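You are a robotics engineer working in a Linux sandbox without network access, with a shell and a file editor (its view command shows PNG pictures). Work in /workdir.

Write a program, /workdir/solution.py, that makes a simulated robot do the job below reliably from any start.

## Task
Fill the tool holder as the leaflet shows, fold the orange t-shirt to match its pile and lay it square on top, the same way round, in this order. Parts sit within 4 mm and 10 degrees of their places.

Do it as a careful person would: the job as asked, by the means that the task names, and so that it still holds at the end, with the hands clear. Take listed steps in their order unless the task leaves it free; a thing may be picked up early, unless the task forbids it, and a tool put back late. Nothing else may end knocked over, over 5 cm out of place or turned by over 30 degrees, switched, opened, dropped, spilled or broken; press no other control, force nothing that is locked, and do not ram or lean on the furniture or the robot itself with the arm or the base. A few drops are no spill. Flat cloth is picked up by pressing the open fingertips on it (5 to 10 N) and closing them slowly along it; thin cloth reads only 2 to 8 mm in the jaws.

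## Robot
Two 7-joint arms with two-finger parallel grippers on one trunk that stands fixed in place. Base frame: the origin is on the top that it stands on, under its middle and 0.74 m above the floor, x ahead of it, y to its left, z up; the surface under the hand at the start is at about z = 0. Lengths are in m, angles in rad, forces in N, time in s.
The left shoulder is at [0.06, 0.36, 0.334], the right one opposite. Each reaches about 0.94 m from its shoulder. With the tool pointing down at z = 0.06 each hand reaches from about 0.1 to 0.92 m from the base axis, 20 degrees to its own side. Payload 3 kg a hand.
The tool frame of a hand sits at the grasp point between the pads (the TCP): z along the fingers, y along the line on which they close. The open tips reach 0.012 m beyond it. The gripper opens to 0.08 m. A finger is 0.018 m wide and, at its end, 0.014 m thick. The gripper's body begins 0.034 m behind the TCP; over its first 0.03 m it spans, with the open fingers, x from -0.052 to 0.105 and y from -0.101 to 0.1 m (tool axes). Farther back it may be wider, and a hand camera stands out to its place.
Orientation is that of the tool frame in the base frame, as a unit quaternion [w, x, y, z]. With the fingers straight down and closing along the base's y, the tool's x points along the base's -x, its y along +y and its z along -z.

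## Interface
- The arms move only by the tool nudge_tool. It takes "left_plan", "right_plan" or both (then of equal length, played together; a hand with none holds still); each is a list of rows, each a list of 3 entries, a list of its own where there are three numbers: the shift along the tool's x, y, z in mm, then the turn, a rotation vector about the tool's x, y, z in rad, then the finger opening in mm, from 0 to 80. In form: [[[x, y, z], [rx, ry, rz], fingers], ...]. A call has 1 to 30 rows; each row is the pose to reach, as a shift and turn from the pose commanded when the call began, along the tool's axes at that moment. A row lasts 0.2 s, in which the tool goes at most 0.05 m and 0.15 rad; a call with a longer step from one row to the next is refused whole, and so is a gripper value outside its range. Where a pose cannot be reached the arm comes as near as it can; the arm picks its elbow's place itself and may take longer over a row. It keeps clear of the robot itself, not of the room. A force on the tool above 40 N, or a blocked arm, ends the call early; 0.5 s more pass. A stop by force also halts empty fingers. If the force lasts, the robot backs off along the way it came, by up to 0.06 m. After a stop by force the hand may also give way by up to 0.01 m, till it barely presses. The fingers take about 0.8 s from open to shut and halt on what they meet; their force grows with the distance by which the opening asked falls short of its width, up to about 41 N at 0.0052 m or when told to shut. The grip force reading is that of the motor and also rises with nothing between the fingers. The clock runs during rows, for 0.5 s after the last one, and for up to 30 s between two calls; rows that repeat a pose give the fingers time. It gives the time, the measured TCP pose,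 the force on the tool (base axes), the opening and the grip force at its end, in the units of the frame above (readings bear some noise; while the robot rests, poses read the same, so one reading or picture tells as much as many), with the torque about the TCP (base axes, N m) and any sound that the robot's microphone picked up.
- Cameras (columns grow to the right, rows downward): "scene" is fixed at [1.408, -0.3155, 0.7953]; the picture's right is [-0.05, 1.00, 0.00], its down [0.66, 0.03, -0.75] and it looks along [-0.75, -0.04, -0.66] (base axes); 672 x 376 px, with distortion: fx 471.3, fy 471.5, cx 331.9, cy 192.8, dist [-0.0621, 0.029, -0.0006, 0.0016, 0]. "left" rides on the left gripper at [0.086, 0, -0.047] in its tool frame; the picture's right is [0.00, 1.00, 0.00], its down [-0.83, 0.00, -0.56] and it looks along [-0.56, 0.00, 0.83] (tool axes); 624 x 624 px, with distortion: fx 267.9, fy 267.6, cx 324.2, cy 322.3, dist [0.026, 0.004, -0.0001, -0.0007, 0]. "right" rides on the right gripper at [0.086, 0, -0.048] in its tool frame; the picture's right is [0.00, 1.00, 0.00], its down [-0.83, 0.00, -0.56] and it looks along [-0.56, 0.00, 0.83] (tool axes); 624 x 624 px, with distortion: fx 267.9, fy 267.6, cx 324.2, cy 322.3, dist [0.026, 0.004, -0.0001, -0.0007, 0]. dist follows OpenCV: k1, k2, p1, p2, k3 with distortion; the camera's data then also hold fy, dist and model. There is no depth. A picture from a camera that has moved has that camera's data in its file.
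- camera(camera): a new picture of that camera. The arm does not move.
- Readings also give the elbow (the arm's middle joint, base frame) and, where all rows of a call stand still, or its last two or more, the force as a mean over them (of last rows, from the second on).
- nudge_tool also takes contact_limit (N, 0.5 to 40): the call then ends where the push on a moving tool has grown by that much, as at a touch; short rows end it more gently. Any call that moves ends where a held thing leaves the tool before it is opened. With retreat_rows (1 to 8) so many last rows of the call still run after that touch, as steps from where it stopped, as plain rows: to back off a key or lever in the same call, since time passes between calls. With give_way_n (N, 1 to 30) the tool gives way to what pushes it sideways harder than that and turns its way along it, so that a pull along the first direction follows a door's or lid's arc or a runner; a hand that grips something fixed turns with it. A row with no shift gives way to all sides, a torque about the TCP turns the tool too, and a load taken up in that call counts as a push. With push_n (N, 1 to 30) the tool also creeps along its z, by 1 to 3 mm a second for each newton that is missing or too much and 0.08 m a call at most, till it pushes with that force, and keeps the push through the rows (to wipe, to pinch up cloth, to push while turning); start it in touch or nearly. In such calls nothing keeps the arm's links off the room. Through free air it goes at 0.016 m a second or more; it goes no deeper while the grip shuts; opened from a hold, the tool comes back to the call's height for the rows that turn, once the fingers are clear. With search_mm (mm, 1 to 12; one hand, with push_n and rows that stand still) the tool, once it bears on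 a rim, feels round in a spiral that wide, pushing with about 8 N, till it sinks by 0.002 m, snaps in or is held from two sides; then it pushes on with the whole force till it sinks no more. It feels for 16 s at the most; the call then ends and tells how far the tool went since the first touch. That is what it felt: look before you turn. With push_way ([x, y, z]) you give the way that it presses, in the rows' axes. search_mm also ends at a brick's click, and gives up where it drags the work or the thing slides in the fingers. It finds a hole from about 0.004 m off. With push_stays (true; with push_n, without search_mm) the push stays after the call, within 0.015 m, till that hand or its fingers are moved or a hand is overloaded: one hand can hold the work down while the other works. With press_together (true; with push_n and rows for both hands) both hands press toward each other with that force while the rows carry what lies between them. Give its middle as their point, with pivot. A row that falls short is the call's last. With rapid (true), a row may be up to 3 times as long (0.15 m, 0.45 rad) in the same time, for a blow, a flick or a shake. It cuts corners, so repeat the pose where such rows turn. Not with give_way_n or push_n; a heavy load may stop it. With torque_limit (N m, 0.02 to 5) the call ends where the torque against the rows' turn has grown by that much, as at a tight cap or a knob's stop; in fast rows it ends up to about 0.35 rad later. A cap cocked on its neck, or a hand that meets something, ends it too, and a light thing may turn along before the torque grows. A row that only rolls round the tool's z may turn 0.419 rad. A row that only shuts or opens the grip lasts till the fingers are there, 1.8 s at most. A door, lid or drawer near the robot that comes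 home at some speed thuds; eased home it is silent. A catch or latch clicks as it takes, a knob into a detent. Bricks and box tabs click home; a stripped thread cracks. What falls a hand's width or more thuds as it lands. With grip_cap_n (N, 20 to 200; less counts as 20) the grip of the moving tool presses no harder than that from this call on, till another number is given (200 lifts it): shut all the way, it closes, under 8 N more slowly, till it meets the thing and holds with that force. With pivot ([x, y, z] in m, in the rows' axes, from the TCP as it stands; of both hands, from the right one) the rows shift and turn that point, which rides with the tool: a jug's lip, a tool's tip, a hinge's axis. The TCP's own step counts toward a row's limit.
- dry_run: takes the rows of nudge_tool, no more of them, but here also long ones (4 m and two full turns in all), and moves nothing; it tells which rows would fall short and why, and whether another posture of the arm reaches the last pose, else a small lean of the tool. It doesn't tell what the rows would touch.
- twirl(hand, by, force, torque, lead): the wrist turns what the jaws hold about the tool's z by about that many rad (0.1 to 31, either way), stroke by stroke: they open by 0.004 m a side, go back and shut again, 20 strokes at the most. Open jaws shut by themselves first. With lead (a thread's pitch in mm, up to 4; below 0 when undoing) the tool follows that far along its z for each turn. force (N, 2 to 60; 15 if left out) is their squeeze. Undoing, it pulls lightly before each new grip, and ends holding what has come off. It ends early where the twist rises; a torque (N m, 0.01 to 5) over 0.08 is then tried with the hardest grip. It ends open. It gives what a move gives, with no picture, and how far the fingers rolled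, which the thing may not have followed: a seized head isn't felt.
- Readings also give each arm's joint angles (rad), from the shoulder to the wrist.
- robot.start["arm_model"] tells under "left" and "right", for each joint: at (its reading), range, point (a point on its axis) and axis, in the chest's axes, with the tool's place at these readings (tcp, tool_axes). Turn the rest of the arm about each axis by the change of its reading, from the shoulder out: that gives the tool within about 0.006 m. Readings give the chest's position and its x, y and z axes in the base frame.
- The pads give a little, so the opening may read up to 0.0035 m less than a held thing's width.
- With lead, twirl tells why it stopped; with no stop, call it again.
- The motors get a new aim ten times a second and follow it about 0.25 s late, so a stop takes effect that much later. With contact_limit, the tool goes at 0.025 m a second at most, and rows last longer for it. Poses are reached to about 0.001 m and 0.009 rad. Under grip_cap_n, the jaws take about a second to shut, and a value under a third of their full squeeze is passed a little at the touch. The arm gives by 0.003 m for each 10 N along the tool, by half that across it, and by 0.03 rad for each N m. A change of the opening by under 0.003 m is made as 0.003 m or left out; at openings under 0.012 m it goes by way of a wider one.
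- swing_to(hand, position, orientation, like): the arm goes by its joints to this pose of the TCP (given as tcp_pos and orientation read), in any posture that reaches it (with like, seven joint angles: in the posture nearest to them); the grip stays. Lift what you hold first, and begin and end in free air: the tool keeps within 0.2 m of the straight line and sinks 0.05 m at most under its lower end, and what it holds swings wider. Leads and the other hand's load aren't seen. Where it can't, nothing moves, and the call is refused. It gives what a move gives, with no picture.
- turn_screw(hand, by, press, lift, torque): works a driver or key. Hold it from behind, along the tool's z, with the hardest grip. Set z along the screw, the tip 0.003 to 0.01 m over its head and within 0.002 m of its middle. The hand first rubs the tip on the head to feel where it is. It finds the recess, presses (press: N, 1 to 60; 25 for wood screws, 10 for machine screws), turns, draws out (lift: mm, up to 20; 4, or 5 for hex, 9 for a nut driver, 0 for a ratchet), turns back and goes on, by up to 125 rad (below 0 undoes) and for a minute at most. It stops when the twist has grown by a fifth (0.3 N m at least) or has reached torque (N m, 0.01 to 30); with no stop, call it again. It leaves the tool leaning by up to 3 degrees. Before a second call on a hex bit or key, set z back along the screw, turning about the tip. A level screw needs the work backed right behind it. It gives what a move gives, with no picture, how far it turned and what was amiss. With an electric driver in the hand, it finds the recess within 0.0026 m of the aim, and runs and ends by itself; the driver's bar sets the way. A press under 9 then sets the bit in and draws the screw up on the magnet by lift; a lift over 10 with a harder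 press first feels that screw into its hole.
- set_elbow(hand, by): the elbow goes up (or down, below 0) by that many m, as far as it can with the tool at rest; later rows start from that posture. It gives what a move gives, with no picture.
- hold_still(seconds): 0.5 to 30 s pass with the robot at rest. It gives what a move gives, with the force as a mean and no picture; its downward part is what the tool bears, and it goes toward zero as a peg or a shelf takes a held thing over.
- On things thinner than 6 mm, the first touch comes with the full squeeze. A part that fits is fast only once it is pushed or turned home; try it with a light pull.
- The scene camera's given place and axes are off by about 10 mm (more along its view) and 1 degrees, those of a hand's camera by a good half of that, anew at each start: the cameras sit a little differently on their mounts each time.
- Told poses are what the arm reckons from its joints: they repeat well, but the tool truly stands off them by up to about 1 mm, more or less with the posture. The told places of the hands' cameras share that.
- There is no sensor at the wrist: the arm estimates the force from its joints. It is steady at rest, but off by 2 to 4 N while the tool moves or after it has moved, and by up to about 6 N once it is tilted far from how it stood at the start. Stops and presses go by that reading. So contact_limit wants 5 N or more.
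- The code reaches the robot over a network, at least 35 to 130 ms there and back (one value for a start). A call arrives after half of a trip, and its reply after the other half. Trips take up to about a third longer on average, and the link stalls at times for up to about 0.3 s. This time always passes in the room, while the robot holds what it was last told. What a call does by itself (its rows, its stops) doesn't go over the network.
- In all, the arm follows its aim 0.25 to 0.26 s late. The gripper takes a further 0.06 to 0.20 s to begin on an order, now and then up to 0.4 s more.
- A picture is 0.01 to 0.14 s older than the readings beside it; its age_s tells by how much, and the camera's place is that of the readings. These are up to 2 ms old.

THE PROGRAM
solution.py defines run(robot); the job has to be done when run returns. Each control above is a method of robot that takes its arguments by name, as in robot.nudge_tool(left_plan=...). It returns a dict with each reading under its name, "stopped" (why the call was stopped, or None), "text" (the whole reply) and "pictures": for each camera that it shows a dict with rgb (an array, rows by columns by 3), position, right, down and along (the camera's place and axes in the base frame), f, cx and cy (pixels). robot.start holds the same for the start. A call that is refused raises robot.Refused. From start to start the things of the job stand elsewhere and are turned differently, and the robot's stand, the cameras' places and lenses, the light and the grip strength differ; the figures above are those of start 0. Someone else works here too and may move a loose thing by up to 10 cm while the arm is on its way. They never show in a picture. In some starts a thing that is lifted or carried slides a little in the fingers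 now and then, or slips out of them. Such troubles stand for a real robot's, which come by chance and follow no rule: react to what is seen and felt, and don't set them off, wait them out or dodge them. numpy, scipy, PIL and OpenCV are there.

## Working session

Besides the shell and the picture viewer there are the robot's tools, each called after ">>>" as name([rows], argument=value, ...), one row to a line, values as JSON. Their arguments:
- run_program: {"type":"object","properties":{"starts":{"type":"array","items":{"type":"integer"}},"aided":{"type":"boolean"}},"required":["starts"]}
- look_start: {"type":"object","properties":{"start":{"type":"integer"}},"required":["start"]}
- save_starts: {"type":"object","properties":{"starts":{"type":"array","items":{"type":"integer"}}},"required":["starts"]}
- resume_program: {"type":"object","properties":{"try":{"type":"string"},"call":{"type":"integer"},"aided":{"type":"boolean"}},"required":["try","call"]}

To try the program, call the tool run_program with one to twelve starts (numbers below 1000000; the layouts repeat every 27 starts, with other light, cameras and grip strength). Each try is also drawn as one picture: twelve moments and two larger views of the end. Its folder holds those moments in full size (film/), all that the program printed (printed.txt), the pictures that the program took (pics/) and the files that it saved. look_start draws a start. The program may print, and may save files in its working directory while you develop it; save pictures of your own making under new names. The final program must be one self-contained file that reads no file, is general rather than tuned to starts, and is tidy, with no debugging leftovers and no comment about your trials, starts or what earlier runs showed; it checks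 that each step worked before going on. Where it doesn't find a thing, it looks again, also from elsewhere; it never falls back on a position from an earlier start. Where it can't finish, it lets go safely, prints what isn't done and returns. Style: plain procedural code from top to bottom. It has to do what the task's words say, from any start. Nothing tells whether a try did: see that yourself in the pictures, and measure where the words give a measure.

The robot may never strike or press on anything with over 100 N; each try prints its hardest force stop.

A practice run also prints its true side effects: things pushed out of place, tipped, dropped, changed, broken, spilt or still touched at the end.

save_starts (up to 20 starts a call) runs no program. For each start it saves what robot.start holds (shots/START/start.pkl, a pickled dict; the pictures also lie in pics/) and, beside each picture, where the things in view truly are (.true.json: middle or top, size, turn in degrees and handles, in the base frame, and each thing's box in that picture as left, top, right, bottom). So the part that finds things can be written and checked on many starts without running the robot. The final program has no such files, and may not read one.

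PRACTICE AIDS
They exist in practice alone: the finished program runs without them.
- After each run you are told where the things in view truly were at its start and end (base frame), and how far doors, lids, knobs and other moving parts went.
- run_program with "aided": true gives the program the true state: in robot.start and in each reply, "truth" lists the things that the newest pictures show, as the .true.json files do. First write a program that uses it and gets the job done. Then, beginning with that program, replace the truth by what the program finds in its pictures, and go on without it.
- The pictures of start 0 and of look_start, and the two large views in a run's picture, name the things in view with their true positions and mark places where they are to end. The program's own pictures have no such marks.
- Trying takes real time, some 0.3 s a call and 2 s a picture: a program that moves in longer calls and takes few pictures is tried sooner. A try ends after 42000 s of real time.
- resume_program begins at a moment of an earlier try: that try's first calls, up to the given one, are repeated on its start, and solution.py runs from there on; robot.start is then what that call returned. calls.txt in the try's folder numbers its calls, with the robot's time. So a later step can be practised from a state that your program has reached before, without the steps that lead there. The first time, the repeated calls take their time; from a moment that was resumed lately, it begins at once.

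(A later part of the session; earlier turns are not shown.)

View /workdir/tmp/o.png

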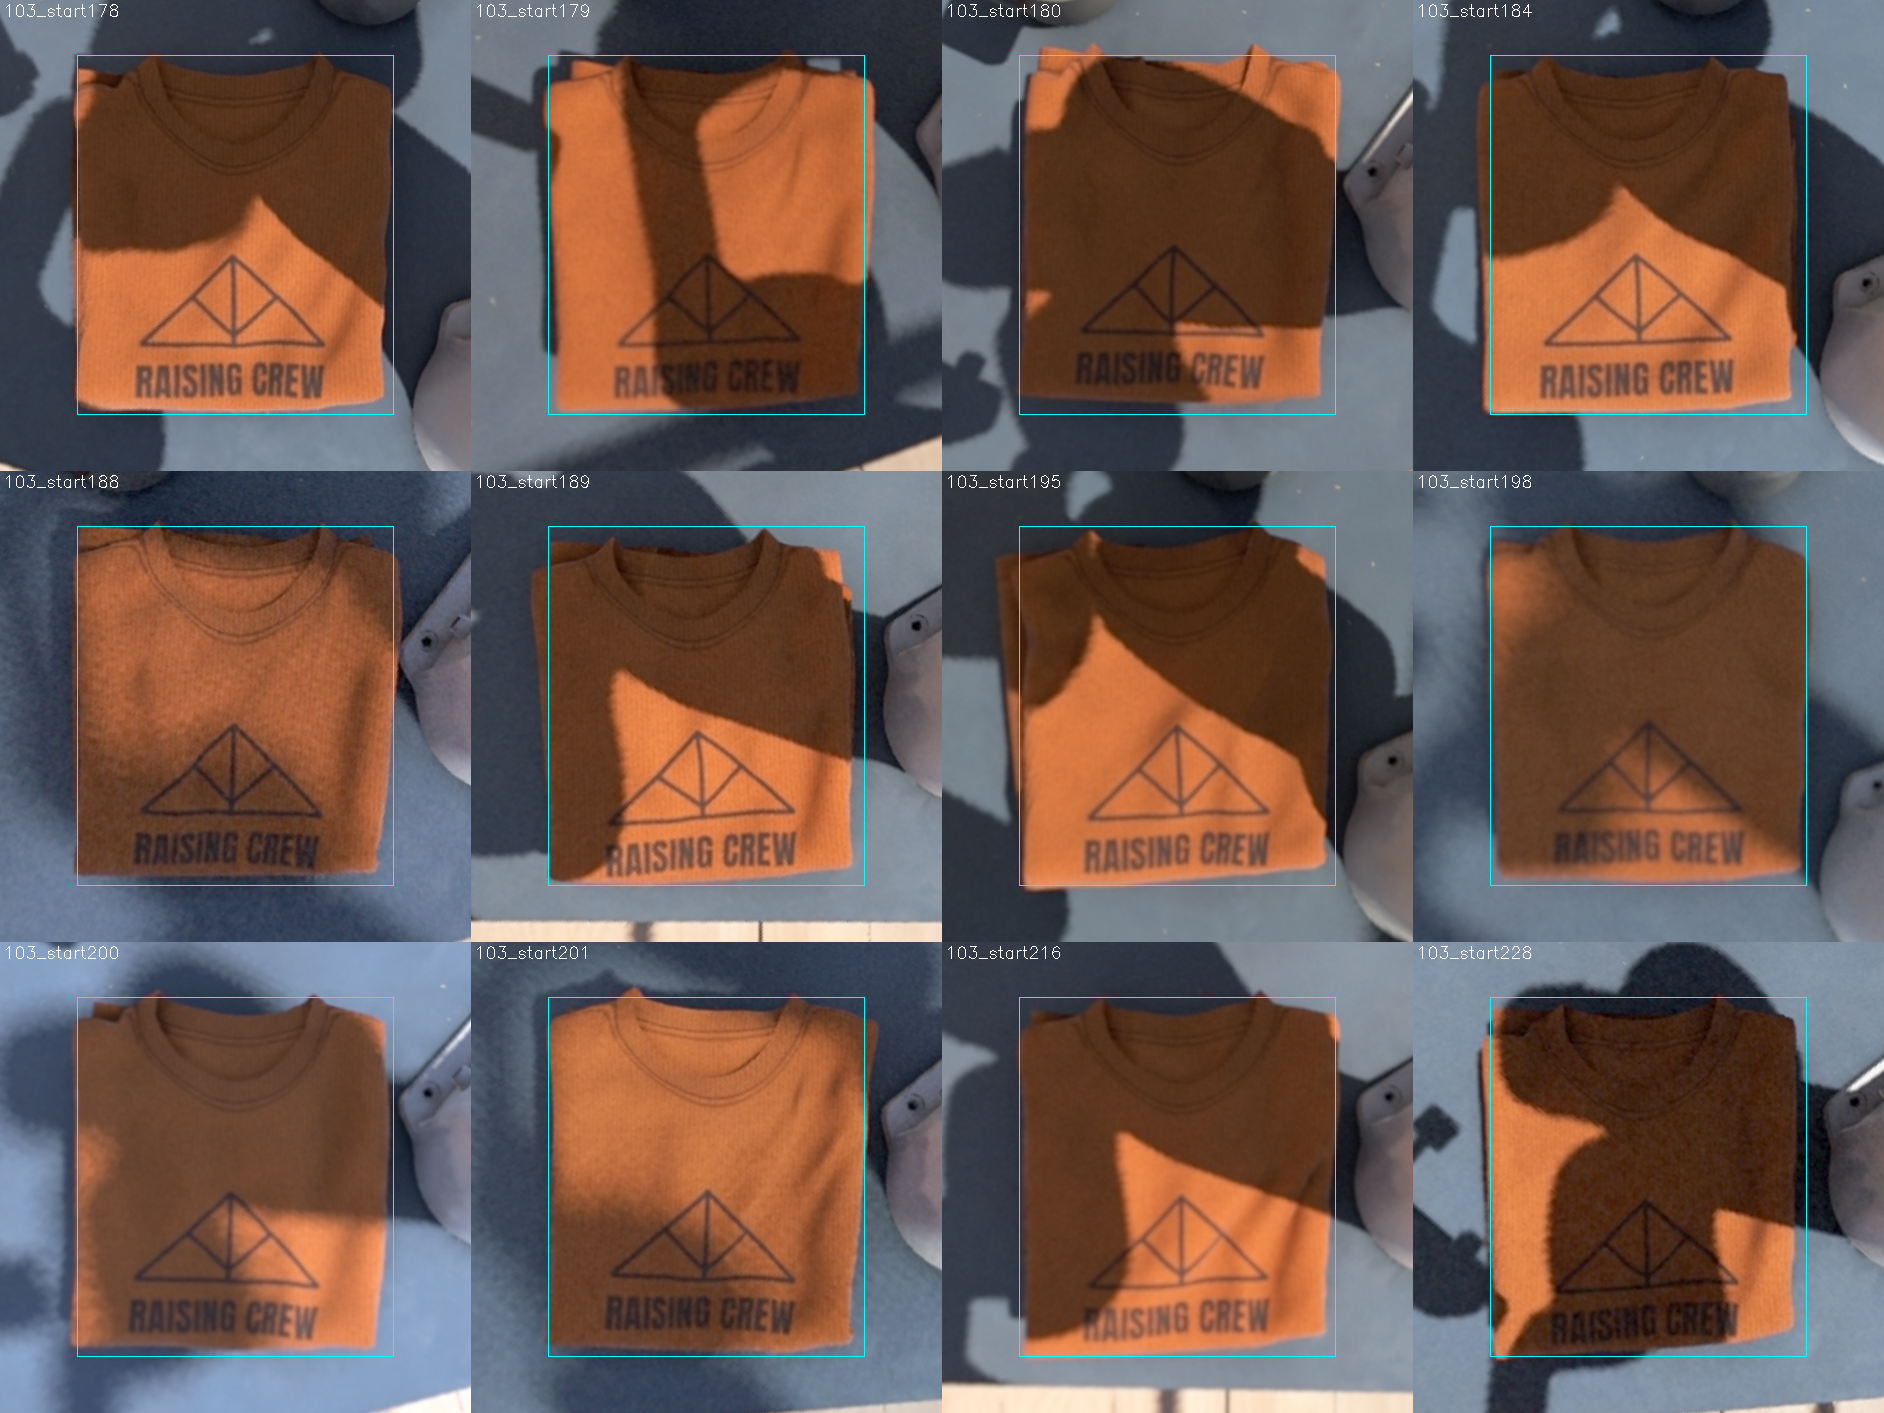

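View /workdir/tmp/o1.png

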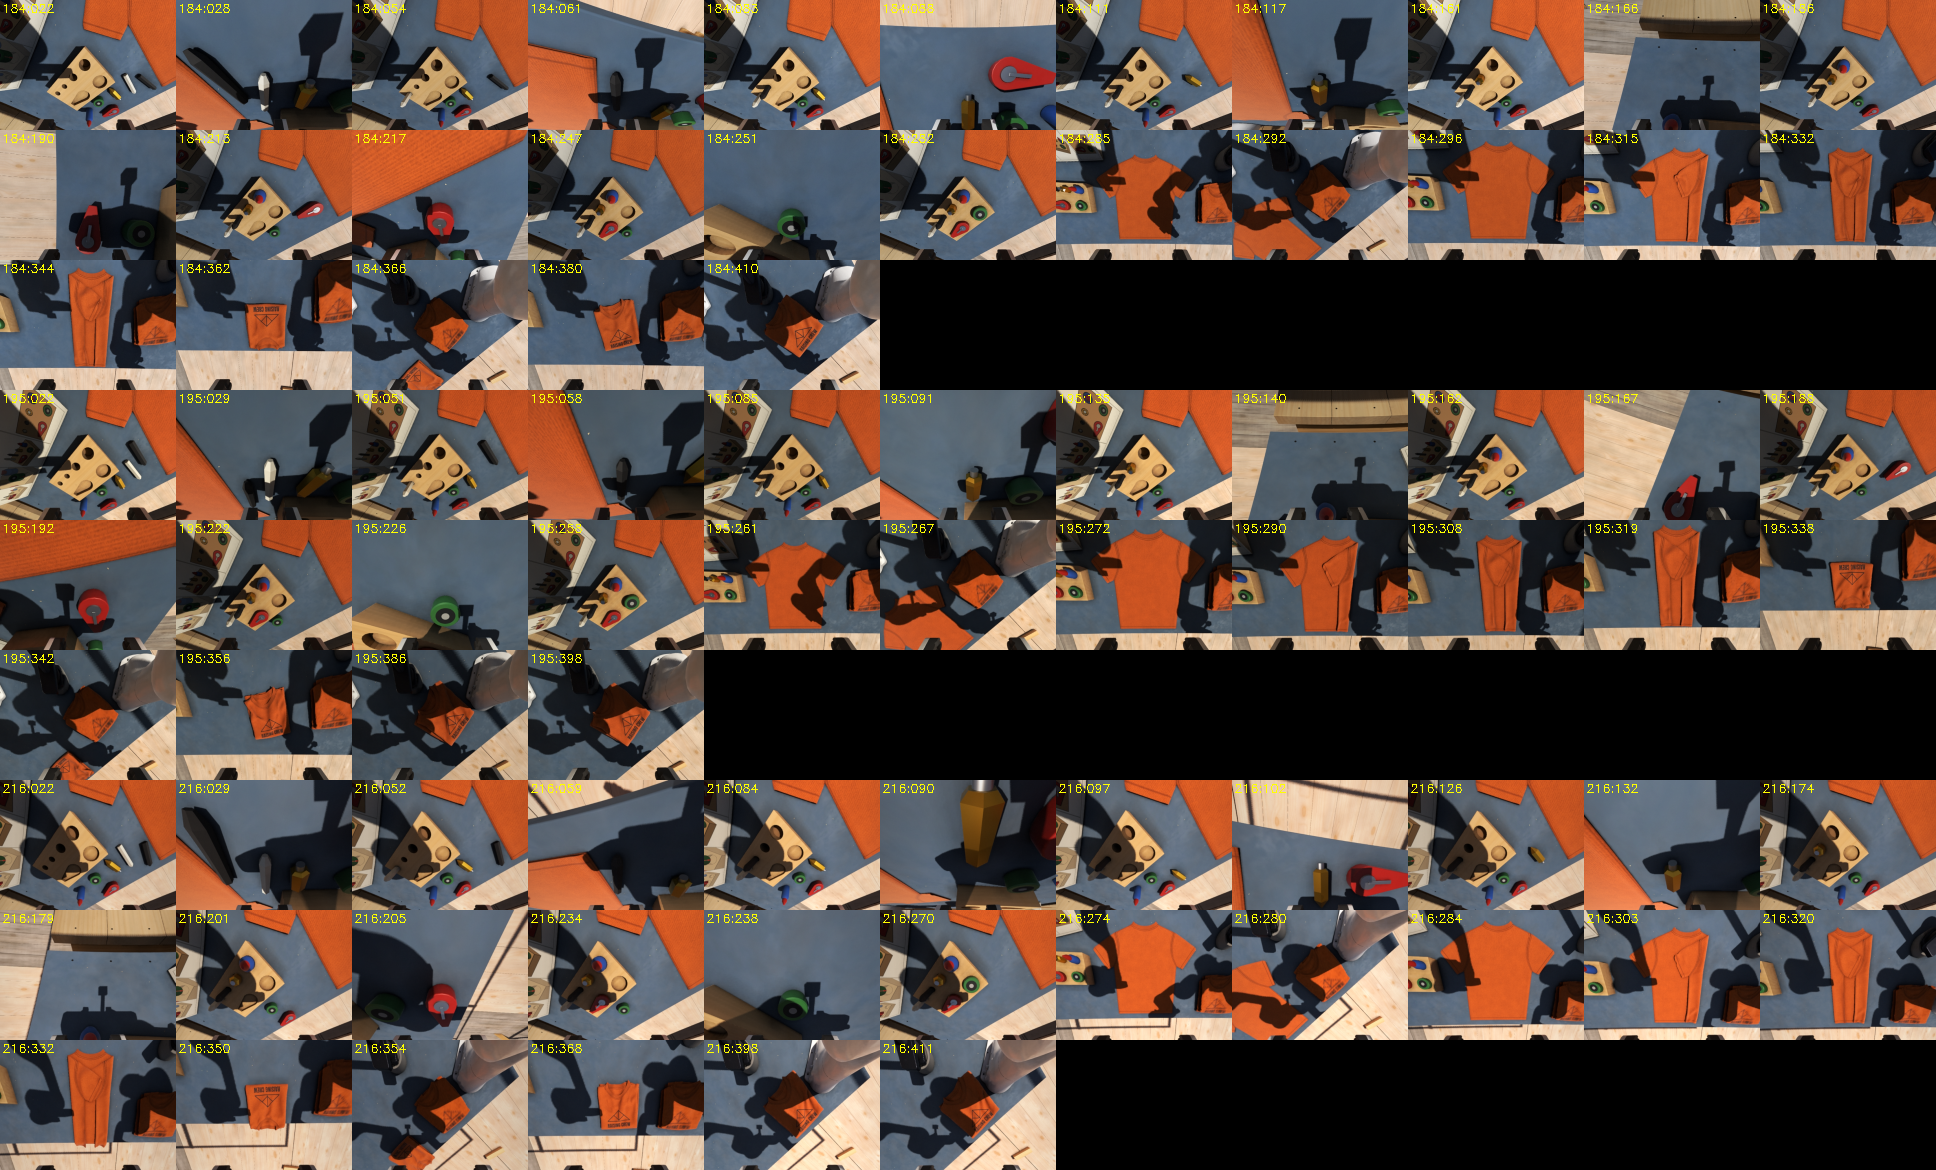

